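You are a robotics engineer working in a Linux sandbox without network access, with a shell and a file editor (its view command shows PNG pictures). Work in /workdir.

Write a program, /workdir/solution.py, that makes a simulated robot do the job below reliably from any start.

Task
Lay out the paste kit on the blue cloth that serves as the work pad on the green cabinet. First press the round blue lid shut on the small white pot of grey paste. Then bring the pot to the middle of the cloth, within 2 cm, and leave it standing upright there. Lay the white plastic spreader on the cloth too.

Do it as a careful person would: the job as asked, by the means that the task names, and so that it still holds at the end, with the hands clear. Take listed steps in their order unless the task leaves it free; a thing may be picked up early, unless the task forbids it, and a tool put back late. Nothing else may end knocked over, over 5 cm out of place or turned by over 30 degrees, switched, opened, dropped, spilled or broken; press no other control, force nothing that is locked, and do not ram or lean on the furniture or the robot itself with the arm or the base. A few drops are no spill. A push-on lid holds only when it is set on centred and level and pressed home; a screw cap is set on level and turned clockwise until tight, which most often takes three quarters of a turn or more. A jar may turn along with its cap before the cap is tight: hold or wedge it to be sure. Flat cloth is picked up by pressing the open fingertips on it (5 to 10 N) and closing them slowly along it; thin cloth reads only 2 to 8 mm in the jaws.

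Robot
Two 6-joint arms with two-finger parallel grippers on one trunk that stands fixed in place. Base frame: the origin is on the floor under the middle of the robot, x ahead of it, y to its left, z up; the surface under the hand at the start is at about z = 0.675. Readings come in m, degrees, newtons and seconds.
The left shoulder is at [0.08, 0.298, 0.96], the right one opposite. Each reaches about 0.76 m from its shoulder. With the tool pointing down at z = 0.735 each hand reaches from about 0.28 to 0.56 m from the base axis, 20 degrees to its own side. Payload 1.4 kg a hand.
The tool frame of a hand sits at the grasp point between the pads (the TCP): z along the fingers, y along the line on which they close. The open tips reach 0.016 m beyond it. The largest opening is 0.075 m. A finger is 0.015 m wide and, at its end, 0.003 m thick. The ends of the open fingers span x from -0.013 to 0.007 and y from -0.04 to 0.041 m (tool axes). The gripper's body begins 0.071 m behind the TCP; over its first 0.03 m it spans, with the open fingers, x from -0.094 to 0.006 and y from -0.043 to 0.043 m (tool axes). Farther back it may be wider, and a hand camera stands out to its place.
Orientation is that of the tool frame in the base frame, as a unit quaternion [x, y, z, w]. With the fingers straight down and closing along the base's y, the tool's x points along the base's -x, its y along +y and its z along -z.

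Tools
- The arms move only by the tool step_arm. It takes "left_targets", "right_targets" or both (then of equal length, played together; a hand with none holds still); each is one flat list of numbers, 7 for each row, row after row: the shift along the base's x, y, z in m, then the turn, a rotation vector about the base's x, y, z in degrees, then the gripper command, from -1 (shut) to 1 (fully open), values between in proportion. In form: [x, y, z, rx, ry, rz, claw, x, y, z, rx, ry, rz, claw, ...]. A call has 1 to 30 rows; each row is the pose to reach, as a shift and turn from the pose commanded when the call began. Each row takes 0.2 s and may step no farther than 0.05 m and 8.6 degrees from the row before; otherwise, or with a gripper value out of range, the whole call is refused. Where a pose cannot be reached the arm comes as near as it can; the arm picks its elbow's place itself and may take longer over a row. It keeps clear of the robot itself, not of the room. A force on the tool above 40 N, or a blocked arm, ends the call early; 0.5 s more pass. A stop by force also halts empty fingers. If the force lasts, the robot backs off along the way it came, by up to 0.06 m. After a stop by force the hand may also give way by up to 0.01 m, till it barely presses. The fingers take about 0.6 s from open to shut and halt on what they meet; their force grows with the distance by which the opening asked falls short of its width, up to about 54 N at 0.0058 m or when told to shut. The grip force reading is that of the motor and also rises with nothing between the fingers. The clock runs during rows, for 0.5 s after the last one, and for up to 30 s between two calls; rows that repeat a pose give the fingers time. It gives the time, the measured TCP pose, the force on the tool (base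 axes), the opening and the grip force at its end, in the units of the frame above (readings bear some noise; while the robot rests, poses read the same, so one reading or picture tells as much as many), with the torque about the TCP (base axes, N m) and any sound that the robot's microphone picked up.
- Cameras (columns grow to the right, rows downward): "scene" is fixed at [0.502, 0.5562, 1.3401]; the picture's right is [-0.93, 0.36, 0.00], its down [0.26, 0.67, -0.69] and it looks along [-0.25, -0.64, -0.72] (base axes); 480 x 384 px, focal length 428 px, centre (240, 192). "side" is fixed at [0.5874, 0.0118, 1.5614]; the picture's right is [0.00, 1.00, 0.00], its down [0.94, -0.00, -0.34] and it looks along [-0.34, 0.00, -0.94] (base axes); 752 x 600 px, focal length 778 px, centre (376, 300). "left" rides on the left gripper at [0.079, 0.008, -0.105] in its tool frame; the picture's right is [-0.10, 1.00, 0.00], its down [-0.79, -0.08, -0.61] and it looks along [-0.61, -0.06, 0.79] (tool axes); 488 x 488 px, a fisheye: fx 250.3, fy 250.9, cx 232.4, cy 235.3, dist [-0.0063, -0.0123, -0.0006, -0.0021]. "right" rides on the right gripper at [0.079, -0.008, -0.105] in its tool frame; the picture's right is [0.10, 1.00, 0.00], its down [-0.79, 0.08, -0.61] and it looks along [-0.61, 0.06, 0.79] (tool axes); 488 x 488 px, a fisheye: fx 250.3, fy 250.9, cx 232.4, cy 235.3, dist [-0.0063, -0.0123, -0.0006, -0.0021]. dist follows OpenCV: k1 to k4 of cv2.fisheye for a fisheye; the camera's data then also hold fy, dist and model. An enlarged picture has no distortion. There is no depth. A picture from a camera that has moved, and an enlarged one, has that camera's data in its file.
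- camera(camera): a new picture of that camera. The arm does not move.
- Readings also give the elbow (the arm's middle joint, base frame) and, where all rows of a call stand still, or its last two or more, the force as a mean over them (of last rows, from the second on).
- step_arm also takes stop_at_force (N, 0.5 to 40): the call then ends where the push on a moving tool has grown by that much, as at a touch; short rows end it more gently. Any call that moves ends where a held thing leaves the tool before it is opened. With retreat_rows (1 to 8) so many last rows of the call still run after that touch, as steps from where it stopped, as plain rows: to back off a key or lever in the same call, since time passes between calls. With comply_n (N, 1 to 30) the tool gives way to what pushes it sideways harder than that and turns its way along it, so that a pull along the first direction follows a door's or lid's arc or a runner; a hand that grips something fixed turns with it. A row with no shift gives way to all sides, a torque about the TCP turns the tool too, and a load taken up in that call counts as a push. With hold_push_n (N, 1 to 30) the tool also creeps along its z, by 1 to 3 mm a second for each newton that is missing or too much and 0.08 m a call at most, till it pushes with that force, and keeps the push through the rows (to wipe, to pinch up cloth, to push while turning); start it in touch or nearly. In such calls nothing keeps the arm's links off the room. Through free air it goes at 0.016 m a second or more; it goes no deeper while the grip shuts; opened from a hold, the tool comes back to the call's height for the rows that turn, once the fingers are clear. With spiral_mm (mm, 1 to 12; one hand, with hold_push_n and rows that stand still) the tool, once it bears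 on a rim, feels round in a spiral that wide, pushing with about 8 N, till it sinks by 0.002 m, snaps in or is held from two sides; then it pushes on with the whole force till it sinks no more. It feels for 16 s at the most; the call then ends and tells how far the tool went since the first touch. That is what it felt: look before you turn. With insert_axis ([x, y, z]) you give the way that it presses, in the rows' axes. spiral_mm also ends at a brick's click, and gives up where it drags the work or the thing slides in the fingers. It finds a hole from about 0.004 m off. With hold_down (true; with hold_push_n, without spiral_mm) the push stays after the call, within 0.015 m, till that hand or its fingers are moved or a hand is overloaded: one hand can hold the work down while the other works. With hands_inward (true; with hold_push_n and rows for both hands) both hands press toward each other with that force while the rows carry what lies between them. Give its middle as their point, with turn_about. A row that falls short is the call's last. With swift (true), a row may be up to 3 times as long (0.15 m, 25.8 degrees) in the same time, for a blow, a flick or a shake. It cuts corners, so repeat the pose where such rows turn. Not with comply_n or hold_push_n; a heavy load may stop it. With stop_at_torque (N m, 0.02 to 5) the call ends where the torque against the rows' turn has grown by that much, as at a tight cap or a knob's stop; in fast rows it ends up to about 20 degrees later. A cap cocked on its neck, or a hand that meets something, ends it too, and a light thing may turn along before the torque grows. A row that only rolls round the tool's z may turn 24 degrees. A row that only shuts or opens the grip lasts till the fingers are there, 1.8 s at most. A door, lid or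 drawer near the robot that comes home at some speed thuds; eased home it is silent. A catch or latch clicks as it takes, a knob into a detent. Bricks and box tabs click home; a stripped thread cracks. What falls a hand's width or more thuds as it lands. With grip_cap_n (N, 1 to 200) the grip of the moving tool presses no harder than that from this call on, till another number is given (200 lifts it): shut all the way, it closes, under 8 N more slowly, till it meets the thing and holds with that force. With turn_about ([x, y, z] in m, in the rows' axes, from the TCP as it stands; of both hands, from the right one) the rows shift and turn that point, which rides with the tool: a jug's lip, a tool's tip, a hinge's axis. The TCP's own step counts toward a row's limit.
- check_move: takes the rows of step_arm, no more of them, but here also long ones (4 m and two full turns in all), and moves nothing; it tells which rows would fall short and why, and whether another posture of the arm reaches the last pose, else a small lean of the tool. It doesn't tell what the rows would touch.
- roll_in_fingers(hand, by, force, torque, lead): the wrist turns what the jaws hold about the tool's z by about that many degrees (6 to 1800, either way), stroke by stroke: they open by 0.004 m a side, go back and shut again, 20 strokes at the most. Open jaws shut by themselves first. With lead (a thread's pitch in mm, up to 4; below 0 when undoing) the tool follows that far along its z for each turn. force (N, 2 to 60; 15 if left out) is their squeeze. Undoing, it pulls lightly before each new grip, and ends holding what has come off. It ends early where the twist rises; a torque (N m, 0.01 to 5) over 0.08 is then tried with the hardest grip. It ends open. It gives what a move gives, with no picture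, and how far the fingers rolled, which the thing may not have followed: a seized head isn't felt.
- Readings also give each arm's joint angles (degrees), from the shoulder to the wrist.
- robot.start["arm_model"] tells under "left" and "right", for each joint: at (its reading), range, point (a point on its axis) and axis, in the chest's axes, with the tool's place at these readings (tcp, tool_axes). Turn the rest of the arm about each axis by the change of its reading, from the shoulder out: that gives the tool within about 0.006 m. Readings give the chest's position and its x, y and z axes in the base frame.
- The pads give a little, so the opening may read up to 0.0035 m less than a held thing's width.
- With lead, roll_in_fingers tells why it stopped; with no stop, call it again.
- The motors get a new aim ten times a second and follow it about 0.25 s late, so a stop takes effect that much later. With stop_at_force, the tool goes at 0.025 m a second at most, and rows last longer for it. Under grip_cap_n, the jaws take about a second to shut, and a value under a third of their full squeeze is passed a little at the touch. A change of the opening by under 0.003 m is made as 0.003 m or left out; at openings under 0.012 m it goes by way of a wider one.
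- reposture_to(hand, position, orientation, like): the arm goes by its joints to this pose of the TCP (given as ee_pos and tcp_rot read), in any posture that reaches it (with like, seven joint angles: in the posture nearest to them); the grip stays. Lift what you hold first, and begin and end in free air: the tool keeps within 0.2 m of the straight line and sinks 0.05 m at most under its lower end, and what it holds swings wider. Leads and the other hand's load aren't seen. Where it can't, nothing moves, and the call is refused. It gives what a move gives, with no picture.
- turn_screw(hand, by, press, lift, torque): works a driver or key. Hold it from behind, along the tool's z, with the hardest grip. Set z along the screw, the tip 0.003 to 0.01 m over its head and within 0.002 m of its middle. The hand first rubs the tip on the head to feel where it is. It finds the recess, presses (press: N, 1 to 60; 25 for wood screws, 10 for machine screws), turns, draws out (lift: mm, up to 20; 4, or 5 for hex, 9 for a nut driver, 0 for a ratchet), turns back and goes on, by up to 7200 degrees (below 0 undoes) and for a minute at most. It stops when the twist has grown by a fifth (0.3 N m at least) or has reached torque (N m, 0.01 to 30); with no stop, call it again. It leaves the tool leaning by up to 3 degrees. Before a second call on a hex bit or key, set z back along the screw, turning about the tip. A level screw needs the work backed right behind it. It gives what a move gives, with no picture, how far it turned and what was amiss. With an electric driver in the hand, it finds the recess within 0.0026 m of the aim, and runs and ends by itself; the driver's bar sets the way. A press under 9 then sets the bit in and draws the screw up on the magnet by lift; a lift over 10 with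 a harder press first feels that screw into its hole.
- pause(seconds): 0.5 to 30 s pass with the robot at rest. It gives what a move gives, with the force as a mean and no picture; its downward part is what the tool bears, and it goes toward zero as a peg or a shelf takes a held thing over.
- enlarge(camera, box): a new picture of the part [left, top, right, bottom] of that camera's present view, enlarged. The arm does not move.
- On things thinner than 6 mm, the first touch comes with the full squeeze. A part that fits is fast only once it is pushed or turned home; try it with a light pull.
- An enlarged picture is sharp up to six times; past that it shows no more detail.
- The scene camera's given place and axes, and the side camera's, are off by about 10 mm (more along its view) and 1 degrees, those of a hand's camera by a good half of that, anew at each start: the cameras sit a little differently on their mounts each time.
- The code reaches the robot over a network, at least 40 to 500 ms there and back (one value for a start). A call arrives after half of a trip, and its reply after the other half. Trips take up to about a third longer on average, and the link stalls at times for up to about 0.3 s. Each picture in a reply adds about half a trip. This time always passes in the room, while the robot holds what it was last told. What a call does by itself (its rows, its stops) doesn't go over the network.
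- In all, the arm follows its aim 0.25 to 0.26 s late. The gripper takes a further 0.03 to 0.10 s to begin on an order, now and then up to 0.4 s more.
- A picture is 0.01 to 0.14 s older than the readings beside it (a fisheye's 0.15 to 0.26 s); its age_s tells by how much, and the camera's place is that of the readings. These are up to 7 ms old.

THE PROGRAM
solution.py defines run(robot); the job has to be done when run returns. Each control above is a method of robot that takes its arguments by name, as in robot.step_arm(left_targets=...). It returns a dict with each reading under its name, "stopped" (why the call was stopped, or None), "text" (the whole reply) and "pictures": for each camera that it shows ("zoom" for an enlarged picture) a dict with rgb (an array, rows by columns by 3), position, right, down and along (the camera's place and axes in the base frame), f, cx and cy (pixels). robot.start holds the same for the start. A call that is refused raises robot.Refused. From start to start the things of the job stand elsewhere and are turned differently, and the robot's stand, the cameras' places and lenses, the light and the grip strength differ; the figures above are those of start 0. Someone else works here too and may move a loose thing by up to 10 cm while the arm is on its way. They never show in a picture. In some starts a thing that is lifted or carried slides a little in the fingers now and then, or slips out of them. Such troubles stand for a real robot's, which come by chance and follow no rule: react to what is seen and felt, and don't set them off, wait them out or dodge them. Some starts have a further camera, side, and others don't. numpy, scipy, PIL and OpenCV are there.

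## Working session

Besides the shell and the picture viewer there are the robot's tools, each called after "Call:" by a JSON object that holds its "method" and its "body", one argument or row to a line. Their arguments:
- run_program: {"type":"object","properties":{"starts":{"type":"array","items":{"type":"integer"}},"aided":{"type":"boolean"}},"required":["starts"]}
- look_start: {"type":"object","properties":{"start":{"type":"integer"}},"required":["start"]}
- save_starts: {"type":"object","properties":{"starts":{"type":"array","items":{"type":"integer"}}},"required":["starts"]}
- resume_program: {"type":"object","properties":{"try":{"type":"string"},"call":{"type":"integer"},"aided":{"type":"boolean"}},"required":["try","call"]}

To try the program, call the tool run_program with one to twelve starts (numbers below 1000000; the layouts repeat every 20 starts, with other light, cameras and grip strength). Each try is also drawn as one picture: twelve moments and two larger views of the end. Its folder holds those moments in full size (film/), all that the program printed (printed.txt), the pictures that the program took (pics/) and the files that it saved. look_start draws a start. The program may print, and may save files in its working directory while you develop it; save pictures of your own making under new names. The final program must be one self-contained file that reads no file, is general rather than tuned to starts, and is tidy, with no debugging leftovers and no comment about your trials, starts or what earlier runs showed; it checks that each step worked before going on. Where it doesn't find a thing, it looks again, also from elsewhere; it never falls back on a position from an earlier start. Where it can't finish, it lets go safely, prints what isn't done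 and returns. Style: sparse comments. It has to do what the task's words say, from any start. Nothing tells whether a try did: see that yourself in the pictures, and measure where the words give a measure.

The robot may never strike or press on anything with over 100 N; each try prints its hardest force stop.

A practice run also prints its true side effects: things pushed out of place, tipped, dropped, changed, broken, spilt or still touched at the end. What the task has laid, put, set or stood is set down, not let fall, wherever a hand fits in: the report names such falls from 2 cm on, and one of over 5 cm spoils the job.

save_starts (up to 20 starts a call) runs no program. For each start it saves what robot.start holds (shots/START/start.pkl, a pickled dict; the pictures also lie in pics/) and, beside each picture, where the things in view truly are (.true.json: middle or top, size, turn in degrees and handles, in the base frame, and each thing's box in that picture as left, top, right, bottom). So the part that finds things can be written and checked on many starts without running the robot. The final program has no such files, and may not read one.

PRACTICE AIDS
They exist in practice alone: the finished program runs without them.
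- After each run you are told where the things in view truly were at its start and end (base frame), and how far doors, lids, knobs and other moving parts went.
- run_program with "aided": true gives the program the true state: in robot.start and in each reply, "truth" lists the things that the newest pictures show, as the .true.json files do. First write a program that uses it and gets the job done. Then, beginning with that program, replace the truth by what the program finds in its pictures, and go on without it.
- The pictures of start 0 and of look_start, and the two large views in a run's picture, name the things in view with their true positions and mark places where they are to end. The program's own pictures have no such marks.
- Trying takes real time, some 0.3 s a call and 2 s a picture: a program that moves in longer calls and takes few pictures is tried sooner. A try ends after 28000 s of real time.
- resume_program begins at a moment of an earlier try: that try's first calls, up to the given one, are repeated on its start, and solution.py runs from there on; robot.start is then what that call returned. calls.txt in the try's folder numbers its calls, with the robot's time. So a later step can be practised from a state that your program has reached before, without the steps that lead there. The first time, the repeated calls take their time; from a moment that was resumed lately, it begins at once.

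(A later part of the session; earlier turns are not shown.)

Call:
{"method": "run_program", "body": {
  "starts": [3,4,8,9,10,11,12,14,15,16,17,18],
  "aided": true
}}

```text
start 3: the program ran to its end; ended at 103 s after 66 calls; force stops 0; side effects: none; picture: runs/011_start3/film.png
truly, at the start (base frame, m): thermal paste pot middle [0.534, 0.258, 0.685], turned -52.0 degrees; microfibre cloth middle [0.451, -0.061, 0.678], its own corners [[0.286, 0.108, 0.678], [0.283, -0.215, 0.679], [0.606, -0.223, 0.678], [0.608, 0.1, 0.68]], 100% lying open; plastic paste spreader middle [0.353, 0.166, 0.678], turned 101.0 degrees; paste pot lid middle [0.44, 0.17, 0.68], turned -90.0 degrees; top second small parts cabinet drawer middle [0.715, -0.091, 0.923], slid to 0.0 (shut 0.0, open 0.125); laptop processor middle [0.677, -0.091, 0.761], turned -90.0 degrees; second second small parts cabinet drawer middle [0.715, -0.091, 0.85], slid to 0.0 (shut 0.0, open 0.125); top left small parts cabinet drawer middle [0.715, 0.006, 0.923], slid to 0.0 (shut 0.0, open 0.125); top third small parts cabinet drawer middle [0.715, -0.188, 0.923], slid to 0.0 (shut 0.0, open 0.125); wireless card middle [0.681, 0.006, 0.761], turned -90.0 degrees; second left small parts cabinet drawer middle [0.715, 0.006, 0.85], slid to 0.0 (shut 0.0, open 0.125); second third small parts cabinet drawer middle [0.715, -0.188, 0.85], slid to 0.0 (shut 0.0, open 0.125); third second small parts cabinet drawer middle [0.715, -0.091, 0.777], slid to 0.0 (shut 0.0, open 0.125); laptop processor middle [0.716, -0.091, 0.761], turned -90.0 degrees; third left small parts cabinet drawer middle [0.715, 0.006, 0.777], slid to 0.0 (shut 0.0, open 0.125); third third small parts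 cabinet drawer middle [0.715, -0.188, 0.777], slid to 0.0 (shut 0.0, open 0.125)
truly, at the end (base frame, m): thermal paste pot middle [0.452, -0.062, 0.69], turned -86.0 degrees; microfibre cloth middle [0.451, -0.061, 0.678], its own corners [[0.286, 0.109, 0.678], [0.283, -0.215, 0.679], [0.606, -0.223, 0.678], [0.608, 0.1, 0.68]], 100% lying open; plastic paste spreader middle [0.494, 0.011, 0.683], turned 150.0 degrees; paste pot lid middle [0.452, -0.062, 0.698], turned -114.0 degrees; top right small parts cabinet drawer middle [0.715, -0.285, 0.923], slid to 0.0 (shut 0.0, open 0.125); second right small parts cabinet drawer middle [0.715, -0.285, 0.85], slid to 0.0 (shut 0.0, open 0.125); copper heat sink middle [0.635, 0.241, 0.68], turned -90.0 degrees; top third small parts cabinet drawer middle [0.715, -0.188, 0.923], slid to 0.0 (shut 0.0, open 0.125); third right small parts cabinet drawer middle [0.715, -0.285, 0.777], slid to 0.0 (shut 0.0, open 0.125); second third small parts cabinet drawer middle [0.715, -0.188, 0.85], slid to 0.0 (shut 0.0, open 0.125); third third small parts cabinet drawer middle [0.715, -0.188, 0.777], slid to 0.0 (shut 0.0, open 0.125)
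truly, parts that move: top second small parts cabinet drawer slides from 0 (shut) to 125 (open) mm: 0 at the start, 0 to 0 on the way, 0 at the end; second second small parts cabinet drawer slides from 0 (shut) to 125 (open) mm: 0 at the start, 0 to 0 on the way, 0 at the end; top left small parts cabinet drawer slides from 0 (shut) to 125 (open) mm: 0 at the start, 0 to 0 on the way, 0 at the end; top third small parts cabinet drawer slides from 0 (shut) to 125 (open) mm: 0 at the start, 0 to 0 on the way, 0 at the end; second left small parts cabinet drawer slides from 0 (shut) to 125 (open) mm: 0 at the start, 0 to 0 on the way, 0 at the end; second third small parts cabinet drawer slides from 0 (shut) to 125 (open) mm: 0 at the start, 0 to 0 on the way, 0 at the end; third second small parts cabinet drawer slides from 0 (shut) to 125 (open) mm: 0 at the start, 0 to 0 on the way, 0 at the end; third left small parts cabinet drawer slides from 0 (shut) to 125 (open) mm: 0 at the start, 0 to 0 on the way, 0 at the end
Done.

start 4: the program ran to its end; ended at 150 s after 99 calls; force stops 0; side effects: none; picture: runs/011_start4/film.png
truly, at the start (base frame, m): thermal paste pot middle [0.611, 0.115, 0.685], turned 58.0 degrees; microfibre cloth middle [0.551, -0.161, 0.678], its own corners [[0.386, 0.008, 0.678], [0.383, -0.315, 0.679], [0.706, -0.323, 0.678], [0.708, 0.0, 0.68]], 100% lying open; plastic paste spreader middle [0.402, 0.115, 0.678], turned -101.0 degrees; paste pot lid middle [0.54, 0.07, 0.68], turned -90.0 degrees; copper heat sink middle [0.735, 0.141, 0.68], turned -90.0 degrees
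truly, at the end (base frame, m): thermal paste pot middle [0.548, -0.158, 0.69], turned 29.0 degrees; microfibre cloth middle [0.55, -0.161, 0.678], its own corners [[0.385, 0.009, 0.678], [0.383, -0.315, 0.679], [0.706, -0.323, 0.678], [0.707, 0.0, 0.68]], 100% lying open; plastic paste spreader middle [0.471, -0.05, 0.683], turned -40.0 degrees; paste pot lid middle [0.548, -0.158, 0.698], turned -113.0 degrees
truly, parts that move: charge button slides from 0 (shut) to 2 (open) mm: -0 at the start, -0 to -0 on the way, -0 at the end; third left small parts cabinet drawer slides from 0 (shut) to 125 (open) mm: 0 at the start, 0 to 0 on the way, 0 at the end; bottom left small parts cabinet drawer slides from 0 (shut) to 125 (open) mm: 0 at the start, 0 to 0 on the way, 0 at the end; second left small parts cabinet drawer slides from 0 (shut) to 125 (open) mm: 0 at the start, 0 to 0 on the way, 0 at the end; top left small parts cabinet drawer slides from 0 (shut) to 125 (open) mm: 0 at the start, 0 to 0 on the way, 0 at the end; bottom second small parts cabinet drawer slides from 0 (shut) to 125 (open) mm: 0 at the start, 0 to 0 on the way, 0 at the end; third second small parts cabinet drawer slides from 0 (shut) to 125 (open) mm: 0 at the start, 0 to 0 on the way, 0 at the end; second second small parts cabinet drawer slides from 0 (shut) to 125 (open) mm: 0 at the start, 0 to 0 on the way, 0 at the end
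Done.

start 8: the program ran to its end; ended at 135 s after 78 calls; force stops 0; side effects: none; picture: runs/011_start8/film.png
truly, at the start (base frame, m): thermal paste pot middle [0.479, 0.209, 0.685], turned 46.0 degrees; microfibre cloth middle [0.451, -0.111, 0.678], its own corners [[0.286, 0.058, 0.678], [0.283, -0.265, 0.679], [0.606, -0.273, 0.678], [0.608, 0.05, 0.68]], 100% lying open; plastic paste spreader middle [0.348, 0.164, 0.678], turned 78.0 degrees; paste pot lid middle [0.44, 0.12, 0.68], turned -90.0 degrees; copper heat sink middle [0.635, 0.191, 0.68], turned -90.0 degrees; charge button middle [0.715, 0.145, 0.707], slid to -0.0 (shut 0.0, open 0.002); top second small parts cabinet drawer middle [0.715, -0.142, 0.923], slid to 0.0 (shut 0.0, open 0.125); top left small parts cabinet drawer middle [0.715, -0.045, 0.923], slid to 0.0 (shut 0.0, open 0.125); battery charger middle [0.747, 0.225, 0.69], turned -90.0 degrees; wireless card middle [0.68, -0.045, 0.761], turned -90.0 degrees; second second small parts cabinet drawer middle [0.715, -0.142, 0.85], slid to 0.0 (shut 0.0, open 0.125); laptop processor middle [0.676, -0.142, 0.761], turned -90.0 degrees; second left small parts cabinet drawer middle [0.715, -0.045, 0.85], slid to 0.0 (shut 0.0, open 0.125); top third small parts cabinet drawer middle [0.715, -0.239, 0.923], slid to 0.0 (shut 0.0, open 0.125); second third small parts cabinet drawer middle [0.715, -0.239, 0.85], slid to 0.0 (shut 0.0, open 0.125); third left small parts cabinet drawer middle [0.715, -0.045, 0.777], slid to 0.0 (shut 0.0, open 0.125)
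truly, at the end (base frame, m): thermal paste pot middle [0.454, -0.105, 0.69], turned 9.0 degrees; microfibre cloth middle [0.451, -0.111, 0.678], its own corners [[0.286, 0.059, 0.678], [0.283, -0.265, 0.679], [0.606, -0.273, 0.678], [0.607, 0.049, 0.68]], 100% lying open; plastic paste spreader middle [0.499, -0.043, 0.683], turned 141.0 degrees; paste pot lid middle [0.454, -0.105, 0.698], turned -111.0 degrees; top right small parts cabinet drawer middle [0.715, -0.336, 0.923], slid to 0.0 (shut 0.0, open 0.125); second right small parts cabinet drawer middle [0.715, -0.336, 0.85], slid to 0.0 (shut 0.0, open 0.125); top third small parts cabinet drawer middle [0.715, -0.239, 0.923], slid to 0.0 (shut 0.0, open 0.125); second third small parts cabinet drawer middle [0.715, -0.239, 0.85], slid to 0.0 (shut 0.0, open 0.125); third right small parts cabinet drawer middle [0.715, -0.336, 0.777], slid to 0.0 (shut 0.0, open 0.125); copper heat sink middle [0.635, 0.191, 0.68], turned -90.0 degrees; third third small parts cabinet drawer middle [0.715, -0.239, 0.777], slid to 0.0 (shut 0.0, open 0.125); laptop processor middle [0.676, -0.142, 0.761], turned -90.0 degrees; top second small parts cabinet drawer middle [0.715, -0.142, 0.923], slid to 0.0 (shut 0.0, open 0.125); second second small parts cabinet drawer middle [0.715, -0.142, 0.85], slid to 0.0 (shut 0.0, open 0.125)
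truly, parts that move: charge button slides from 0 (shut) to 2 (open) mm: -0 at the start, -0 to -0 on the way, -0 at the end; top second small parts cabinet drawer slides from 0 (shut) to 125 (open) mm: 0 at the start, 0 to 0 on the way, 0 at the end; top left small parts cabinet drawer slides from 0 (shut) to 125 (open) mm: 0 at the start, 0 to 0 on the way, 0 at the end; second second small parts cabinet drawer slides from 0 (shut) to 125 (open) mm: 0 at the start, 0 to 0 on the way, 0 at the end; second left small parts cabinet drawer slides from 0 (shut) to 125 (open) mm: 0 at the start, 0 to 0 on the way, 0 at the end; top third small parts cabinet drawer slides from 0 (shut) to 125 (open) mm: 0 at the start, 0 to 0 on the way, 0 at the end; second third small parts cabinet drawer slides from 0 (shut) to 125 (open) mm: 0 at the start, 0 to 0 on the way, 0 at the end; third left small parts cabinet drawer slides from 0 (shut) to 125 (open) mm: 0 at the start, 0 to 0 on the way, 0 at the end
Done.

start 9: the program ran to its end; ended at 126 s after 69 calls; force stops 0; side effects: none; picture: runs/011_start9/film.png
truly, at the start (base frame, m): thermal paste pot middle [0.528, 0.214, 0.685], turned -169.0 degrees; microfibre cloth middle [0.451, -0.061, 0.678], its own corners [[0.286, 0.108, 0.678], [0.283, -0.215, 0.679], [0.606, -0.223, 0.678], [0.608, 0.1, 0.68]], 100% lying open; plastic paste spreader middle [0.411, 0.263, 0.678], turned 61.0 degrees; paste pot lid middle [0.44, 0.17, 0.68], turned -90.0 degrees; laptop processor middle [0.676, -0.092, 0.761], turned -90.0 degrees; wireless card middle [0.681, 0.005, 0.761], turned -90.0 degrees; second left small parts cabinet drawer middle [0.715, 0.005, 0.85], slid to 0.0 (shut 0.0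, open 0.125); second second small parts cabinet drawer middle [0.715, -0.092, 0.85], slid to 0.0 (shut 0.0, open 0.125); top left small parts cabinet drawer middle [0.715, 0.005, 0.923], slid to 0.0 (shut 0.0, open 0.125); top second small parts cabinet drawer middle [0.715, -0.092, 0.923], slid to 0.0 (shut 0.0, open 0.125); third left small parts cabinet drawer middle [0.715, 0.005, 0.777], slid to 0.0 (shut 0.0, open 0.125); third second small parts cabinet drawer middle [0.715, -0.092, 0.777], slid to 0.0 (shut 0.0, open 0.125); wireless card middle [0.717, 0.005, 0.761], turned -90.0 degrees; second third small parts cabinet drawer middle [0.715, -0.189, 0.85], slid to 0.0 (shut 0.0, open 0.125); top third small parts cabinet drawer middle [0.715, -0.189, 0.923], slid to 0.0 (shut 0.0, open 0.125); copper heat sink middle [0.635, 0.241, 0.68], turned -90.0 degrees
truly, at the end (base frame, m): thermal paste pot middle [0.452, -0.058, 0.69], turned 156.0 degrees; microfibre cloth middle [0.451, -0.061, 0.678], its own corners [[0.286, 0.108, 0.678], [0.283, -0.215, 0.679], [0.606, -0.223, 0.678], [0.608, 0.1, 0.68]], 100% lying open; plastic paste spreader middle [0.471, 0.024, 0.683], turned -36.0 degrees; paste pot lid middle [0.452, -0.058, 0.698], turned -114.0 degrees; top right small parts cabinet drawer middle [0.715, -0.286, 0.923], slid to 0.0 (shut 0.0, open 0.125); second right small parts cabinet drawer middle [0.715, -0.286, 0.85], slid to 0.0 (shut 0.0, open 0.125); copper heat sink middle [0.635, 0.241, 0.68], turned -90.0 degrees; top third small parts cabinet drawer middle [0.715, -0.189, 0.923], slid to 0.0 (shut 0.0, open 0.125); second third small parts cabinet drawer middle [0.715, -0.189, 0.85], slid to 0.0 (shut 0.0, open 0.125); third right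 small parts cabinet drawer middle [0.715, -0.286, 0.777], slid to 0.0 (shut 0.0, open 0.125); third third small parts cabinet drawer middle [0.715, -0.189, 0.777], slid to 0.0 (shut 0.0, open 0.125)
truly, parts that move: second left small parts cabinet drawer slides from 0 (shut) to 125 (open) mm: 0 at the start, 0 to 0 on the way, 0 at the end; second second small parts cabinet drawer slides from 0 (shut) to 125 (open) mm: 0 at the start, 0 to 0 on the way, 0 at the end; top left small parts cabinet drawer slides from 0 (shut) to 125 (open) mm: 0 at the start, 0 to 0 on the way, 0 at the end; top second small parts cabinet drawer slides from 0 (shut) to 125 (open) mm: 0 at the start, 0 to 0 on the way, 0 at the end; third left small parts cabinet drawer slides from 0 (shut) to 125 (open) mm: 0 at the start, 0 to 0 on the way, 0 at the end; third second small parts cabinet drawer slides from 0 (shut) to 125 (open) mm: 0 at the start, 0 to 0 on the way, 0 at the end; second third small parts cabinet drawer slides from 0 (shut) to 125 (open) mm: 0 at the start, 0 to 0 on the way, 0 at the end; top third small parts cabinet drawer slides from 0 (shut) to 125 (open) mm: 0 at the start, 0 to 0 on the way, 0 at the end
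Done.

start 10: the program ran to its end; ended at 147 s after 104 calls; force stops 0; side effects: none; picture: runs/011_start10/film.png
truly, at the start (base frame, m): thermal paste pot middle [0.576, 0.174, 0.685], turned 85.0 degrees; microfibre cloth middle [0.501, -0.111, 0.678], its own corners [[0.336, 0.058, 0.678], [0.333, -0.265, 0.679], [0.656, -0.273, 0.678], [0.658, 0.05, 0.68]], 100% lying open; plastic paste spreader middle [0.378, 0.108, 0.678], turned -179.0 degrees; paste pot lid middle [0.49, 0.12, 0.68], turned -90.0 degrees
truly, at the end (base frame, m): thermal paste pot middle [0.502, -0.109, 0.69], turned 54.0 degrees; microfibre cloth middle [0.501, -0.111, 0.678], its own corners [[0.337, 0.059, 0.678], [0.333, -0.265, 0.679], [0.656, -0.273, 0.678], [0.658, 0.05, 0.68]], 100% lying open; plastic paste spreader middle [0.547, -0.022, 0.683], turned 146.0 degrees; paste pot lid middle [0.502, -0.109, 0.698], turned -112.0 degrees; top right small parts cabinet drawer middle [0.765, -0.336, 0.923], slid to 0.0 (shut 0.0, open 0.125); top third small parts cabinet drawer middle [0.765, -0.239, 0.923], slid to 0.0 (shut 0.0, open 0.125); second right small parts cabinet drawer middle [0.765, -0.336, 0.85], slid to 0.0 (shut 0.0, open 0.125)
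truly, parts that move: top right small parts cabinet drawer slides from 0 (shut) to 125 (open) mm: 0 at the start, 0 to 0 on the way, 0 at the end; second right small parts cabinet drawer slides from 0 (shut) to 125 (open) mm: 0 at the start, 0 to 0 on the way, 0 at the end; top third small parts cabinet drawer slides from 0 (shut) to 125 (open) mm: 0 at the start, 0 to 0 on the way, 0 at the end; charge button slides from 0 (shut) to 2 (open) mm: -0 at the start, -0 to -0 on the way, -0 at the end; third left small parts cabinet drawer slides from 0 (shut) to 125 (open) mm: 0 at the start, 0 to 0 on the way, 0 at the end; bottom left small parts cabinet drawer slides from 0 (shut) to 125 (open) mm: 0 at the start, 0 to 0 on the way, 0 at the end; second left small parts cabinet drawer slides from 0 (shut) to 125 (open) mm: 0 at the start, 0 to 0 on the way, 0 at the end; top left small parts cabinet drawer slides from 0 (shut) to 125 (open) mm: 0 at the start, 0 to 0 on the way, 0 at the end
Done.

start 11: the program ran to its end; ended at 399 s after 263 calls; force stops 0; side effects: none; picture: runs/011_start11/film.png
truly, at the start (base frame, m): thermal paste pot middle [0.568, 0.16, 0.685], turned 49.0 degrees; microfibre cloth middle [0.501, -0.111, 0.678], its own corners [[0.336, 0.058, 0.678], [0.333, -0.265, 0.679], [0.656, -0.273, 0.678], [0.658, 0.05, 0.68]], 100% lying open; plastic paste spreader middle [0.395, 0.166, 0.678], turned -110.0 degrees; paste pot lid middle [0.49, 0.12, 0.68], turned -90.0 degrees; laptop processor middle [0.726, -0.142, 0.761], turned -90.0 degrees; top second small parts cabinet drawer middle [0.765, -0.142, 0.923], slid to 0.0 (shut 0.0, open 0.125); second second small parts cabinet drawer middle [0.765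, -0.142, 0.85], slid to 0.0 (shut 0.0, open 0.125); top left small parts cabinet drawer middle [0.765, -0.045, 0.923], slid to 0.0 (shut 0.0, open 0.125); wireless card middle [0.73, -0.045, 0.761], turned -90.0 degrees; second left small parts cabinet drawer middle [0.765, -0.045, 0.85], slid to 0.0 (shut 0.0, open 0.125); top third small parts cabinet drawer middle [0.765, -0.239, 0.923], slid to 0.0 (shut 0.0, open 0.125); second third small parts cabinet drawer middle [0.765, -0.239, 0.85], slid to 0.0 (shut 0.0, open 0.125); third second small parts cabinet drawer middle [0.765, -0.142, 0.777], slid to 0.0 (shut 0.0, open 0.125); laptop processor middle [0.766, -0.142, 0.761], turned -90.0 degrees; third left small parts cabinet drawer middle [0.765, -0.045, 0.777], slid to 0.0 (shut 0.0, open 0.125); third third small parts cabinet drawer middle [0.765, -0.239, 0.777], slid to 0.0 (shut 0.0, open 0.125)
truly, at the end (base frame, m): thermal paste pot middle [0.504, -0.108, 0.69], turned 14.0 degrees; microfibre cloth middle [0.5, -0.111, 0.678], its own corners [[0.336, 0.058, 0.678], [0.333, -0.265, 0.679], [0.656, -0.273, 0.678], [0.657, 0.05, 0.68]], 100% lying open; plastic paste spreader middle [0.516, 0.004, 0.683], turned -34.0 degrees; paste pot lid middle [0.504, -0.108, 0.698], turned -111.0 degrees; top right small parts cabinet drawer middle [0.765, -0.336, 0.923], slid to 0.0 (shut 0.0, open 0.125); second right small parts cabinet drawer middle [0.765, -0.336, 0.85], slid to 0.0 (shut 0.0, open 0.125); top third small parts cabinet drawer middle [0.765, -0.239, 0.923], slid to 0.0 (shut 0.0, open 0.125)
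truly, parts that move: top second small parts cabinet drawer slides from 0 (shut) to 125 (open) mm: 0 at the start, 0 to 0 on the way, 0 at the end; second second small parts cabinet drawer slides from 0 (shut) to 125 (open) mm: 0 at the start, 0 to 0 on the way, 0 at the end; top left small parts cabinet drawer slides from 0 (shut) to 125 (open) mm: 0 at the start, 0 to 0 on the way, 0 at the end; second left small parts cabinet drawer slides from 0 (shut) to 125 (open) mm: 0 at the start, 0 to 0 on the way, 0 at the end; top third small parts cabinet drawer slides from 0 (shut) to 125 (open) mm: 0 at the start, 0 to 0 on the way, 0 at the end; second third small parts cabinet drawer slides from 0 (shut) to 125 (open) mm: 0 at the start, 0 to 0 on the way, 0 at the end; third second small parts cabinet drawer slides from 0 (shut) to 125 (open) mm: 0 at the start, 0 to 0 on the way, 0 at the end; third left small parts cabinet drawer slides from 0 (shut) to 125 (open) mm: 0 at the start, 0 to 0 on the way, 0 at the end
Trouble: the lid did not go home
Trouble: the lid did not go home
Done.

start 12: the program ran to its end; ended at 104 s after 69 calls; force stops 0; side effects: none; picture: runs/011_start12/film.png
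truly, at the start (base frame, m): thermal paste pot middle [0.561, 0.148, 0.685], turned -15.0 degrees; microfibre cloth middle [0.501, -0.111, 0.678], its own corners [[0.336, 0.058, 0.678], [0.333, -0.265, 0.679], [0.656, -0.273, 0.678], [0.658, 0.05, 0.68]], 100% lying open; plastic paste spreader middle [0.397, 0.145, 0.678], turned 126.0 degrees; paste pot lid middle [0.49, 0.12, 0.68], turned -90.0 degrees; laptop processor middle [0.727, -0.141, 0.761], turned -90.0 degrees; wireless card middle [0.731, -0.044, 0.761], turned -90.0 degrees; top second small parts cabinet drawer middle [0.765, -0.141, 0.923], slid to 0.0 (shut 0.0, open 0.125); second second small parts cabinet drawer middle [0.765, -0.141, 0.85], slid to 0.0 (shut 0.0, open 0.125); top left small parts cabinet drawer middle [0.765, -0.044, 0.923], slid to 0.0 (shut 0.0, open 0.125); second left small parts cabinet drawer middle [0.765, -0.044, 0.85], slid to 0.0 (shut 0.0, open 0.125); third second small parts cabinet drawer middle [0.765, -0.141, 0.777], slid to 0.0 (shut 0.0, open 0.125); top third small parts cabinet drawer middle [0.765, -0.238, 0.923], slid to 0.0 (shut 0.0, open 0.125); second third small parts cabinet drawer middle [0.765, -0.238, 0.85], slid to 0.0 (shut 0.0, open 0.125); third left small parts cabinet drawer middle [0.765, -0.044, 0.777], slid to 0.0 (shut 0.0, open 0.125); wireless card middle [0.767, -0.044, 0.761], turned -90.0 degrees; third third small parts cabinet drawer middle [0.765, -0.238, 0.777], slid to 0.0 (shut 0.0, open 0.125)
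truly, at the end (base frame, m): thermal paste pot middle [0.502, -0.114, 0.69], turned -45.0 degrees; microfibre cloth middle [0.501, -0.111, 0.678], its own corners [[0.336, 0.058, 0.678], [0.333, -0.265, 0.679], [0.656, -0.273, 0.678], [0.658, 0.05, 0.68]], 100% lying open; plastic paste spreader middle [0.536, -0.041, 0.683], turned 141.0 degrees; paste pot lid middle [0.502, -0.114, 0.698], turned -110.0 degrees; top right small parts cabinet drawer middle [0.765, -0.335, 0.923], slid to 0.0 (shut 0.0, open 0.125)
truly, parts that move: top second small parts cabinet drawer slides from 0 (shut) to 125 (open) mm: 0 at the start, 0 to 0 on the way, 0 at the end; second second small parts cabinet drawer slides from 0 (shut) to 125 (open) mm: 0 at the start, 0 to 0 on the way, 0 at the end; top left small parts cabinet drawer slides from 0 (shut) to 125 (open) mm: 0 at the start, 0 to 0 on the way, 0 at the end; second left small parts cabinet drawer slides from 0 (shut) to 125 (open) mm: 0 at the start, 0 to 0 on the way, 0 at the end; third second small parts cabinet drawer slides from 0 (shut) to 125 (open) mm: 0 at the start, 0 to 0 on the way, 0 at the end; top third small parts cabinet drawer slides from 0 (shut) to 125 (open) mm: 0 at the start, 0 to 0 on the way, 0 at the end; second third small parts cabinet drawer slides from 0 (shut) to 125 (open) mm: 0 at the start, 0 to 0 on the way, 0 at the end; third left small parts cabinet drawer slides from 0 (shut) to 125 (open) mm: 0 at the start, 0 to 0 on the way, 0 at the end
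Done.

start 14: the program ran to its end; ended at 109 s after 70 calls; force stops 0; side effects: none; picture: runs/011_start14/film.png
truly, at the start (base frame, m): thermal paste pot middle [0.427, 0.219, 0.685], turned 34.0 degrees; microfibre cloth middle [0.451, -0.111, 0.678], its own corners [[0.286, 0.058, 0.678], [0.283, -0.265, 0.679], [0.606, -0.273, 0.678], [0.608, 0.05, 0.68]], 100% lying open; plastic paste spreader middle [0.307, 0.128, 0.678], turned -115.0 degrees; paste pot lid middle [0.44, 0.12, 0.68], turned -90.0 degrees; copper heat sink middle [0.635, 0.191, 0.68], turned -90.0 degrees; wireless card middle [0.68, -0.045, 0.761], turned -90.0 degrees; laptop processor middle [0.676, -0.142, 0.761], turned -90.0 degrees; top left small parts cabinet drawer middle [0.715, -0.045, 0.923], slid to 0.0 (shut 0.0, open 0.125); second left small parts cabinet drawer middle [0.715, -0.045, 0.85], slid to 0.0 (shut 0.0, open 0.125); top second small parts cabinet drawer middle [0.715, -0.142, 0.923], slid to 0.0 (shut 0.0, open 0.125); second second small parts cabinet drawer middle [0.715, -0.142, 0.85], slid to 0.0 (shut 0.0, open 0.125); third left small parts cabinet drawer middle [0.715, -0.045, 0.777], slid to 0.0 (shut 0.0, open 0.125); wireless card middle [0.716, -0.045, 0.761], turned -90.0 degrees; third second small parts cabinet drawer middle [0.715, -0.142, 0.777], slid to 0.0 (shut 0.0, open 0.125); charge button middle [0.715, 0.145, 0.707], slid to -0.0 (shut 0.0, open 0.002); laptop processor middle [0.716, -0.142, 0.761], turned -90.0 degrees
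truly, at the end (base frame, m): thermal paste pot middle [0.455, -0.109, 0.69], turned 2.0 degrees; microfibre cloth middle [0.451, -0.111, 0.678], its own corners [[0.286, 0.058, 0.678], [0.283, -0.265, 0.679], [0.606, -0.273, 0.678], [0.608, 0.05, 0.68]], 100% lying open; plastic paste spreader middle [0.497, -0.035, 0.683], turned -41.0 degrees; paste pot lid middle [0.455, -0.109, 0.698], turned -110.0 degrees; top right small parts cabinet drawer middle [0.715, -0.336, 0.923], slid to 0.0 (shut 0.0, open 0.125); second right small parts cabinet drawer middle [0.715, -0.336, 0.85], slid to 0.0 (shut 0.0, open 0.125); top third small parts cabinet drawer middle [0.715, -0.239, 0.923], slid to 0.0 (shut 0.0, open 0.125); second third small parts cabinet drawer middle [0.715, -0.239, 0.85], slid to 0.0 (shut 0.0, open 0.125); third right small parts cabinet drawer middle [0.715, -0.336, 0.777], slid to 0.0 (shut 0.0, open 0.125); copper heat sink middle [0.635, 0.191, 0.68], turned -90.0 degrees; third third small parts cabinet drawer middle [0.715, -0.239, 0.777], slid to 0.0 (shut 0.0, open 0.125); top second small parts cabinet drawer middle [0.715, -0.142, 0.923], slid to 0.0 (shut 0.0, open 0.125); laptop processor middle [0.676, -0.142, 0.761], turned -90.0 degrees; second second small parts cabinet drawer middle [0.715, -0.142, 0.85], slid to 0.0 (shut 0.0, open 0.125)
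truly, parts that move: top left small parts cabinet drawer slides from 0 (shut) to 125 (open) mm: 0 at the start, 0 to 0 on the way, 0 at the end; second left small parts cabinet drawer slides from 0 (shut) to 125 (open) mm: 0 at the start, 0 to 0 on the way, 0 at the end; top second small parts cabinet drawer slides from 0 (shut) to 125 (open) mm: 0 at the start, 0 to 0 on the way, 0 at the end; second second small parts cabinet drawer slides from 0 (shut) to 125 (open) mm: 0 at the start, 0 to 0 on the way, 0 at the end; third left small parts cabinet drawer slides from 0 (shut) to 125 (open) mm: 0 at the start, 0 to 0 on the way, 0 at the end; third second small parts cabinet drawer slides from 0 (shut) to 125 (open) mm: 0 at the start, 0 to 0 on the way, 0 at the end; charge button slides from 0 (shut) to 2 (open) mm: -0 at the start, -0 to -0 on the way, -0 at the end; top third small parts cabinet drawer slides from 0 (shut) to 125 (open) mm: 0 at the start, 0 to 0 on the way, 0 at the end
Done.

start 15: the program ran to its end; ended at 105 s after 70 calls; force stops 0; side effects: none; picture: runs/011_start15/film.png
truly, at the start (base frame, m): thermal paste pot middle [0.577, 0.233, 0.685], turned -3.0 degrees; microfibre cloth middle [0.501, -0.061, 0.678], its own corners [[0.336, 0.108, 0.678], [0.333, -0.215, 0.679], [0.656, -0.223, 0.678], [0.658, 0.1, 0.68]], 100% lying open; plastic paste spreader middle [0.386, 0.255, 0.678], turned -71.0 degrees; paste pot lid middle [0.49, 0.17, 0.68], turned -90.0 degrees
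truly, at the end (base frame, m): thermal paste pot middle [0.503, -0.055, 0.69], turned -35.0 degrees; microfibre cloth middle [0.501, -0.061, 0.678], its own corners [[0.337, 0.109, 0.678], [0.333, -0.214, 0.679], [0.656, -0.223, 0.678], [0.658, 0.1, 0.68]], 100% lying open; plastic paste spreader middle [0.532, 0.023, 0.683], turned -37.0 degrees; paste pot lid middle [0.503, -0.056, 0.698], turned -113.0 degrees; top right small parts cabinet drawer middle [0.765, -0.285, 0.923], slid to 0.0 (shut 0.0, open 0.125); copper heat sink middle [0.685, 0.241, 0.68], turned -90.0 degrees; second right small parts cabinet drawer middle [0.765, -0.285, 0.85], slid to 0.0 (shut 0.0, open 0.125)
truly, parts that move: top right small parts cabinet drawer slides from 0 (shut) to 125 (open) mm: 0 at the start, 0 to 0 on the way, 0 at the end; charge button slides from 0 (shut) to 2 (open) mm: -0 at the start, -0 to -0 on the way, -0 at the end; third left small parts cabinet drawer slides from 0 (shut) to 125 (open) mm: 0 at the start, 0 to 0 on the way, 0 at the end; bottom left small parts cabinet drawer slides from 0 (shut) to 125 (open) mm: 0 at the start, 0 to 0 on the way, 0 at the end; second left small parts cabinet drawer slides from 0 (shut) to 125 (open) mm: 0 at the start, 0 to 0 on the way, 0 at the end; top left small parts cabinet drawer slides from 0 (shut) to 125 (open) mm: 0 at the start, 0 to 0 on the way, 0 at the end; third second small parts cabinet drawer slides from 0 (shut) to 125 (open) mm: 0 at the start, 0 to 0 on the way, 0 at the end; bottom second small parts cabinet drawer slides from 0 (shut) to 125 (open) mm: 0 at the start, 0 to 0 on the way, 0 at the end
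Done.

start 16: the program ran to its end; ended at 115 s after 79 calls; force stops 0; side effects: none; picture: runs/011_start16/film.png
truly, at the start (base frame, m): thermal paste pot middle [0.527, 0.214, 0.685], turned 45.0 degrees; microfibre cloth middle [0.451, -0.111, 0.678], its own corners [[0.286, 0.058, 0.678], [0.283, -0.265, 0.679], [0.606, -0.273, 0.678], [0.608, 0.05, 0.68]], 100% lying open; plastic paste spreader middle [0.396, 0.2, 0.678], turned 180.0 degrees; laptop processor middle [0.676, -0.142, 0.761], turned -90.0 degrees; paste pot lid middle [0.44, 0.12, 0.68], turned -90.0 degrees; wireless card middle [0.68, -0.045, 0.761], turned -90.0 degrees; second second small parts cabinet drawer middle [0.715, -0.142, 0.85], slid to 0.0 (shut 0.0, open 0.125); top second small parts cabinet drawer middle [0.715, -0.142, 0.923], slid to 0.0 (shut 0.0, open 0.125); second left small parts cabinet drawer middle [0.715, -0.045, 0.85], slid to 0.0 (shut 0.0, open 0.125); top left small parts cabinet drawer middle [0.715, -0.045, 0.923], slid to 0.0 (shut 0.0, open 0.125); third second small parts cabinet drawer middle [0.715, -0.142, 0.777], slid to 0.0 (shut 0.0, open 0.125); second third small parts cabinet drawer middle [0.715, -0.239, 0.85], slid to 0.0 (shut 0.0, open 0.125); top third small parts cabinet drawer middle [0.715, -0.239, 0.923], slid to 0.0 (shut 0.0, open 0.125); third left small parts cabinet drawer middle [0.715, -0.045, 0.777], slid to 0.0 (shut 0.0, open 0.125); third third small parts cabinet drawer middle [0.715, -0.239, 0.777], slid to 0.0 (shut 0.0, open 0.125); wireless card middle [0.716, -0.045, 0.761], turned -90.0 degrees
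truly, at the end (base frame, m): thermal paste pot middle [0.454, -0.114, 0.69], turned 9.0 degrees; microfibre cloth middle [0.45, -0.111, 0.678], its own corners [[0.286, 0.059, 0.678], [0.283, -0.265, 0.679], [0.606, -0.273, 0.678], [0.606, 0.049, 0.68]], 100% lying open; plastic paste spreader middle [0.493, -0.045, 0.683], turned 141.0 degrees; paste pot lid middle [0.454, -0.114, 0.698], turned -112.0 degrees; top right small parts cabinet drawer middle [0.715, -0.336, 0.923], slid to 0.0 (shut 0.0, open 0.125); second right small parts cabinet drawer middle [0.715, -0.336, 0.85], slid to 0.0 (shut 0.0, open 0.125); top third small parts cabinet drawer middle [0.715, -0.239, 0.923], slid to 0.0 (shut 0.0, open 0.125); second third small parts cabinet drawer middle [0.715, -0.239, 0.85], slid to 0.0 (shut 0.0, open 0.125); third right small parts cabinet drawer middle [0.715, -0.336, 0.777], slid to 0.0 (shut 0.0, open 0.125); copper heat sink middle [0.635, 0.191, 0.68], turned -90.0 degrees; third third small parts cabinet drawer middle [0.715, -0.239, 0.777], slid to 0.0 (shut 0.0, open 0.125); top second small parts cabinet drawer middle [0.715, -0.142, 0.923], slid to 0.0 (shut 0.0, open 0.125); laptop processor middle [0.676, -0.142, 0.761], turned -90.0 degrees; second second small parts cabinet drawer middle [0.715, -0.142, 0.85], slid to 0.0 (shut 0.0, open 0.125)
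truly, parts that move: second second small parts cabinet drawer slides from 0 (shut) to 125 (open) mm: 0 at the start, 0 to 0 on the way, 0 at the end; top second small parts cabinet drawer slides from 0 (shut) to 125 (open) mm: 0 at the start, 0 to 0 on the way, 0 at the end; second left small parts cabinet drawer slides from 0 (shut) to 125 (open) mm: 0 at the start, 0 to 0 on the way, 0 at the end; top left small parts cabinet drawer slides from 0 (shut) to 125 (open) mm: 0 at the start, 0 to 0 on the way, 0 at the end; third second small parts cabinet drawer slides from 0 (shut) to 125 (open) mm: 0 at the start, 0 to 0 on the way, 0 at the end; second third small parts cabinet drawer slides from 0 (shut) to 125 (open) mm: 0 at the start, 0 to 0 on the way, 0 at the end; top third small parts cabinet drawer slides from 0 (shut) to 125 (open) mm: 0 at the start, 0 to 0 on the way, 0 at the end; third left small parts cabinet drawer slides from 0 (shut) to 125 (open) mm: 0 at the start, 0 to 0 on the way, 0 at the end
Done.

start 17: the program ran to its end; ended at 159 s after 95 calls; force stops 0; side effects: none; picture: runs/011_start17/film.png
truly, at the start (base frame, m): thermal paste pot middle [0.535, 0.191, 0.685], turned 97.0 degrees; microfibre cloth middle [0.501, -0.111, 0.678], its own corners [[0.336, 0.058, 0.678], [0.333, -0.265, 0.679], [0.656, -0.273, 0.678], [0.658, 0.05, 0.68]], 100% lying open; plastic paste spreader middle [0.369, 0.153, 0.678], turned -75.0 degrees; paste pot lid middle [0.49, 0.12, 0.68], turned -90.0 degrees; laptop processor middle [0.726, -0.142, 0.761], turned -90.0 degrees; wireless card middle [0.73, -0.045, 0.761], turned -90.0 degrees; second second small parts cabinet drawer middle [0.765, -0.142,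 0.85], slid to 0.0 (shut 0.0, open 0.125); top second small parts cabinet drawer middle [0.765, -0.142, 0.923], slid to 0.0 (shut 0.0, open 0.125); second third small parts cabinet drawer middle [0.765, -0.239, 0.85], slid to 0.0 (shut 0.0, open 0.125); third second small parts cabinet drawer middle [0.765, -0.142, 0.777], slid to 0.0 (shut 0.0, open 0.125); second left small parts cabinet drawer middle [0.765, -0.045, 0.85], slid to 0.0 (shut 0.0, open 0.125); top third small parts cabinet drawer middle [0.765, -0.239, 0.923], slid to 0.0 (shut 0.0, open 0.125); top left small parts cabinet drawer middle [0.765, -0.045, 0.923], slid to 0.0 (shut 0.0, open 0.125); third third small parts cabinet drawer middle [0.765, -0.239, 0.777], slid to 0.0 (shut 0.0, open 0.125); third left small parts cabinet drawer middle [0.765, -0.045, 0.777], slid to 0.0 (shut 0.0, open 0.125); wireless card middle [0.766, -0.045, 0.761], turned -90.0 degrees
truly, at the end (base frame, m): thermal paste pot middle [0.5, -0.111, 0.69], turned 69.0 degrees; microfibre cloth middle [0.501, -0.111, 0.678], its own corners [[0.336, 0.058, 0.678], [0.333, -0.265, 0.679], [0.656, -0.273, 0.678], [0.658, 0.05, 0.68]], 100% lying open; plastic paste spreader middle [0.418, -0.122, 0.683], turned -51.0 degrees; paste pot lid middle [0.5, -0.111, 0.698], turned -111.0 degrees; top right small parts cabinet drawer middle [0.765, -0.336, 0.923], slid to 0.0 (shut 0.0, open 0.125); top third small parts cabinet drawer middle [0.765, -0.239, 0.923], slid to 0.0 (shut 0.0, open 0.125); second right small parts cabinet drawer middle [0.765, -0.336, 0.85], slid to 0.0 (shut 0.0, open 0.125)
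truly, parts that move: second second small parts cabinet drawer slides from 0 (shut) to 125 (open) mm: 0 at the start, 0 to 0 on the way, 0 at the end; top second small parts cabinet drawer slides from 0 (shut) to 125 (open) mm: 0 at the start, 0 to 0 on the way, 0 at the end; second third small parts cabinet drawer slides from 0 (shut) to 125 (open) mm: 0 at the start, 0 to 0 on the way, 0 at the end; third second small parts cabinet drawer slides from 0 (shut) to 125 (open) mm: 0 at the start, 0 to 0 on the way, 0 at the end; second left small parts cabinet drawer slides from 0 (shut) to 125 (open) mm: 0 at the start, 0 to 0 on the way, 0 at the end; top third small parts cabinet drawer slides from 0 (shut) to 125 (open) mm: 0 at the start, 0 to 0 on the way, 0 at the end; top left small parts cabinet drawer slides from 0 (shut) to 125 (open) mm: 0 at the start, 0 to 0 on the way, 0 at the end; third third small parts cabinet drawer slides from 0 (shut) to 125 (open) mm: 0 at the start, 0 to 0 on the way, 0 at the end
Done.

start 18: the program ran to its end; ended at 117 s after 72 calls; force stops 0; side effects: none; picture: runs/011_start18/film.png
truly, at the start (base frame, m): thermal paste pot middle [0.537, 0.257, 0.685], turned -157.0 degrees; microfibre cloth middle [0.501, -0.061, 0.678], its own corners [[0.336, 0.108, 0.678], [0.333, -0.215, 0.679], [0.656, -0.223, 0.678], [0.658, 0.1, 0.68]], 100% lying open; plastic paste spreader middle [0.385, 0.157, 0.678], turned 130.0 degrees; paste pot lid middle [0.49, 0.17, 0.68], turned -90.0 degrees; copper heat sink middle [0.685, 0.241, 0.68], turned -90.0 degrees
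truly, at the end (base frame, m): thermal paste pot middle [0.507, -0.062, 0.69], turned 172.0 degrees; microfibre cloth middle [0.501, -0.061, 0.678], its own corners [[0.336, 0.109, 0.678], [0.333, -0.215, 0.679], [0.656, -0.223, 0.678], [0.657, 0.1, 0.68]], 100% lying open; plastic paste spreader middle [0.545, 0.01, 0.683], turned 146.0 degrees; paste pot lid middle [0.507, -0.062, 0.698], turned -112.0 degrees; top right small parts cabinet drawer middle [0.765, -0.285, 0.923], slid to 0.0 (shut 0.0, open 0.125)
truly, parts that move: top right small parts cabinet drawer slides from 0 (shut) to 125 (open) mm: 0 at the start, 0 to 0 on the way, 0 at the end; charge button slides from 0 (shut) to 2 (open) mm: -0 at the start, -0 to -0 on the way, -0 at the end; third left small parts cabinet drawer slides from 0 (shut) to 125 (open) mm: 0 at the start, 0 to 0 on the way, 0 at the end; bottom left small parts cabinet drawer slides from 0 (shut) to 125 (open) mm: 0 at the start, 0 to 0 on the way, 0 at the end; second left small parts cabinet drawer slides from 0 (shut) to 125 (open) mm: 0 at the start, 0 to 0 on the way, 0 at the end; top left small parts cabinet drawer slides from 0 (shut) to 125 (open) mm: 0 at the start, 0 to 0 on the way, 0 at the end; third second small parts cabinet drawer slides from 0 (shut) to 125 (open) mm: 0 at the start, 0 to 0 on the way, 0 at the end; bottom second small parts cabinet drawer slides from 0 (shut) to 125 (open) mm: 0 at the start, 0 to 0 on the way, 0 at the end
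Done.
```

```bash
cd /workdir && grep -v settle runs/011_start11/notes.txt | cut -c1-170 | head -48; echo ...; grep -E "seated|follows|press|TROUBLE|grip " runs/011_start11/notes.txt | cut -c1-170 | tail -32
```

```text
[3 4.6] survey 1 lid [  10.7 -233.3    4. ] 1 true [  11. -231.    3.]
[4 4.6] survey 2 lid [  14.5 -225.4    4. ] 0.215 true [  11. -231.    3.]
[5 4.6] search pot [0.563 0.163 0.675] [0.568 0.16  0.675]
[7 10.0]   tips [ 1.4 -5.9  6. ] 0.13
[7 10.0]   measure lid [  4.4 -13.8   9.9] [-4.1  1.5] [1. 0.] from near [-7.  13.2 -9.9]
[7 10.0] pick lid 29 None [  4.5 -14.3 -41.6] true [  7.1  -3.2 -52.7]
[9 12.9]   measure lid [ -0.1 -13.    8.6] [-0.292  0.174] [1. 1.] from near [0.295 0.72  0.   ]
[9 12.9] pick lid 25 0 [-0.9 -1.9  0.2] true [  2.1   9.9 -10.8]
[9 12.9] anchor lid [  2.4 -12.3   0. ] cloth off [  0.2 -13.9   1. ]
[10 15.9]   grip 0.0478
[14 20.8]   grasp [-1.9  0.3 -0.2] [ 0.535 -0.219  0.162] [0.87 0.87]
[14 20.8]   measure pot [-1.2 -5.7 14. ] [-0.006 -0.003] [1. 0.] from near [-3.8  8.7 -5.4]
[14 20.8] hover [-3.8 -4.5 -0.5] | true lid-pot [-5  7 34] tilt 16 0 pot [0.568, 0.16, 0.685]
[20 26.7]   grasp [ 0.085 -0.034 -0.051] [ 0.021  0.091 -0.002] [0.87 0.87]
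[20 26.7]   measure pot [-0.6 -6.5 15.4] [-0.005 -0.   ] [1. 1.] from near [-0.6  0.7 -1.4]
[20 26.7] hover [-0.3 -1.2  1.2] | true lid-pot [-9  4 32] tilt 16 0 pot [0.568, 0.16, 0.685]
[21 29.0] hook down | true lid-pot [-7  3 25] tilt 16 0 pot [0.568, 0.16, 0.685]
[22 30.9] hook swept [0.734 0.132 0.725] | true lid-pot [-1  2 25] tilt 16 0 pot [0.572, 0.159, 0.685]
[23 36.2] hook level [-0.595  0.243  0.156] | true lid-pot [ 1  1 21] tilt 0 0 pot [0.574, 0.159, 0.685]
[25 37.5]   grasp [-0.013  0.019  0.043] [ 0.139  0.035 -0.001] [0.88 0.88]
[25 37.5] seated? [ 2.3  1.2 19. ] 1 [ 0.353 -0.286] | true lid-pot [ 1  1 20] tilt 0 0 pot [0.574, 0.159, 0.685] False
[28 40.4]   grasp [-0.137 -0.018  0.022] [-0.078  0.047  0.001] [0.848 0.848]
[28 40.4] follows? [-2.7 -0.2  1.5] 0 | true lid-pot [-1  2 32] tilt 1 0 pot [0.574, 0.159, 0.685]
[30 42.8]   grasp [ 0.17   0.01  -0.026] [-0.082 -0.148 -0.011] [0.848 0.848]
[30 42.8]   measure pot [-1.7 -8.9 15.7] [-0.008 -0.003] [1. 1.] from near [ 1.3 -0.4 -7.2]
[30 42.8] hover [-12.5   3.4   4.2] | true lid-pot [ 3 -1 29] tilt 16 0 pot [0.574, 0.159, 0.685]
[32 44.8]   grasp [-0.023 -0.015  0.01 ] [ 0.047 -0.043  0.016] [0.88 0.88]
[32 44.8]   measure pot [-1.5 -7.7 15.7] [-0.006  0.001] [1. 1.] from near [-0.3 -1.3  0. ]
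[32 44.8] hover [-0.041  0.542 -0.074] | true lid-pot [-9  2 33] tilt 16 0 pot [0.574, 0.159, 0.685]
[34 48.4] hook down | true lid-pot [-9  1 26] tilt 16 0 pot [0.574, 0.159, 0.685]
[35 50.2] hook swept [-1.8 -0.  -0.6] | true lid-pot [-2  0 24] tilt 16 0 pot [0.575, 0.158, 0.685]
[36 55.3] hook level [ 1.1 -0.4  0.4] | true lid-pot [ 2  0 21] tilt 0 0 pot [0.58, 0.157, 0.685]
[38 56.6]   grasp [-0.246  0.039  0.169] [ 0.313  0.12  -0.002] [0.859 0.859]
[38 56.6] seated? [ 1.9 -0.5 19. ] 1 [0.561 0.045] | true lid-pot [ 1  0 20] tilt 0 0 pot [0.58, 0.157, 0.685] False
[41 59.5]   grasp [ 0.123 -0.025 -0.129] [-0.276  0.001  0.005] [0.848 0.848]
[41 59.5] follows? [ 1.2 -0.5 -7.2] 0.375 | true lid-pot [-2  1 27] tilt 1 0 pot [0.58, 0.157, 0.685]
[43 62.0]   grasp [ 0.193 -0.037 -0.044] [-0.013 -0.083  0.002] [0.891 0.891]
[43 62.0]   measure pot [-1.3 -6.6 15.8] [-0.011 -0.001] [1.] from near [ 1.2 -0.8 -7.3]
[43 62.0] hover [-14.4   3.5   0.9] | true lid-pot [ 5 -1 32] tilt 16 0 pot [0.58, 0.157, 0.685]
[48 67.1]   grasp [ 0.053 -0.032 -0.021] [0.101 0.072 0.022] [0.88 0.88]
[48 67.1]   measure pot [-1.7 -5.6 14.7] [-0.008 -0.003] [1. 1.] from near [ 0.4 -0.9  1.2]
[48 67.1] hover [-1.3  0.7 -1.8] | true lid-pot [-8  2 35] tilt 16 0 pot [0.58, 0.157, 0.685]
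[49 69.6] hook down | true lid-pot [-10   3  25] tilt 16 0 pot [0.58, 0.157, 0.685]
[50 71.7] hook swept [-0.423 -0.522  0.136] | true lid-pot [-2  0 24] tilt 16 0 pot [0.582, 0.157, 0.685]
[51 77.0] hook level [0.128 0.775 0.727] | true lid-pot [ 0  0 20] tilt 0 0 pot [0.586, 0.157, 0.685]
[53 78.3]   grasp [-0.29   0.121  0.231] [ 0.155 -0.067 -0.001] [0.826 0.826]
[53 78.3] seated? [ 1.2  0.4 19. ] 1 [ 0.303 -0.222] | true lid-pot [ 0  0 20] tilt 0 0 pot [0.586, 0.157, 0.685] False
[56 81.3]   grasp [-0.034 -0.044 -0.053] [-0.126  0.09   0.002] [0.859 0.859]
...
[10 15.9]   grip 0.0478
[25 37.5] seated? [ 2.3  1.2 19. ] 1 [ 0.353 -0.286] | true lid-pot [ 1  1 20] tilt 0 0 pot [0.574, 0.159, 0.685] False
[28 40.4] follows? [-2.7 -0.2  1.5] 0 | true lid-pot [-1  2 32] tilt 1 0 pot [0.574, 0.159, 0.685]
[38 56.6] seated? [ 1.9 -0.5 19. ] 1 [0.561 0.045] | true lid-pot [ 1  0 20] tilt 0 0 pot [0.58, 0.157, 0.685] False
[41 59.5] follows? [ 1.2 -0.5 -7.2] 0.375 | true lid-pot [-2  1 27] tilt 1 0 pot [0.58, 0.157, 0.685]
[53 78.3] seated? [ 1.2  0.4 19. ] 1 [ 0.303 -0.222] | true lid-pot [ 0  0 20] tilt 0 0 pot [0.586, 0.157, 0.685] False
[56 81.3] follows? [ 0.6 -1.  -6.9] 0.375 | true lid-pot [-1  1 30] tilt 1 0 pot [0.586, 0.157, 0.685]
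[66 97.9] seated? [ 4.  -0.7 19.1] 1 [0.31 0.15] | true lid-pot [ 3 -1 20] tilt 0 0 pot [0.591, 0.155, 0.685] False
[69 100.8] follows? [-4.1  0.9 -1.8] 0.542 | true lid-pot [ 5 -1 34] tilt 1 0 pot [0.591, 0.155, 0.685]
[69 100.8] TROUBLE the lid did not go home
[94 139.6]   grip 0.0478
[106 158.6] seated? [ 2.6  1.5 19. ] 1 [ 0.573 -0.124] | true lid-pot [ 2  2 20] tilt 0 0 pot [0.597, 0.154, 0.685] False
[109 161.7] follows? [0. 0. 0.] 0 | true lid-pot [ 0  3 30] tilt 1 0 pot [0.597, 0.154, 0.685]
[119 177.9] seated? [ 2.4 -0.  18.9] 1 [ 0.382 -0.298] | true lid-pot [ 1  0 20] tilt 0 0 pot [0.602, 0.153, 0.685] False
[122 180.9] follows? [ 1.  -0.8 -6.4] 0.375 | true lid-pot [-2  1 29] tilt 1 0 pot [0.602, 0.153, 0.685]
[132 197.2] seated? [ 6.   0.5 19. ] 1 [0.37  0.014] | true lid-pot [ 5  1 20] tilt 0 0 pot [0.604, 0.152, 0.685] False
[135 200.2] follows? [0. 0. 0.] 0 | true lid-pot [ 5  1 34] tilt 0 0 pot [0.604, 0.152, 0.685]
[145 216.3] seated? [ 2.5 -0.1 19. ] 1 [ 0.571 -0.072] | true lid-pot [ 2  1 20] tilt 0 0 pot [0.608, 0.151, 0.685] False
[148 219.2] follows? [-0.5 -0.7 -5.1] 0.354 | true lid-pot [ 0  1 29] tilt 1 0 pot [0.608, 0.151, 0.685]
[148 219.2] TROUBLE the lid did not go home
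[169 253.2]   grip 0.0478
[182 273.0] seated? [ 0.1 -0.  13.9] 0.917 [ 1.4 -0.3] | true lid-pot [-1  1 15] tilt 1 0 pot [0.612, 0.152, 0.685] False
[183 275.0] press 9 False [-2.5  0.4  8.1] | true lid-pot [-1  1 14] tilt 1 0 pot [0.612, 0.152, 0.685]
[184 276.3] press 12 True [ 6.2 -2.1 11.1] | true lid-pot [ 0  0 13] tilt 1 0 pot [0.611, 0.153, 0.685]
[187 280.1] follows? [-0.293  0.079  0.029] 0.875 | true lid-pot [ 1  0 13] tilt 0 0 pot [0.612, 0.152, 0.701]
[213 320.6]   grip 0.0476
[245 368.0]   grip 0.0088
```

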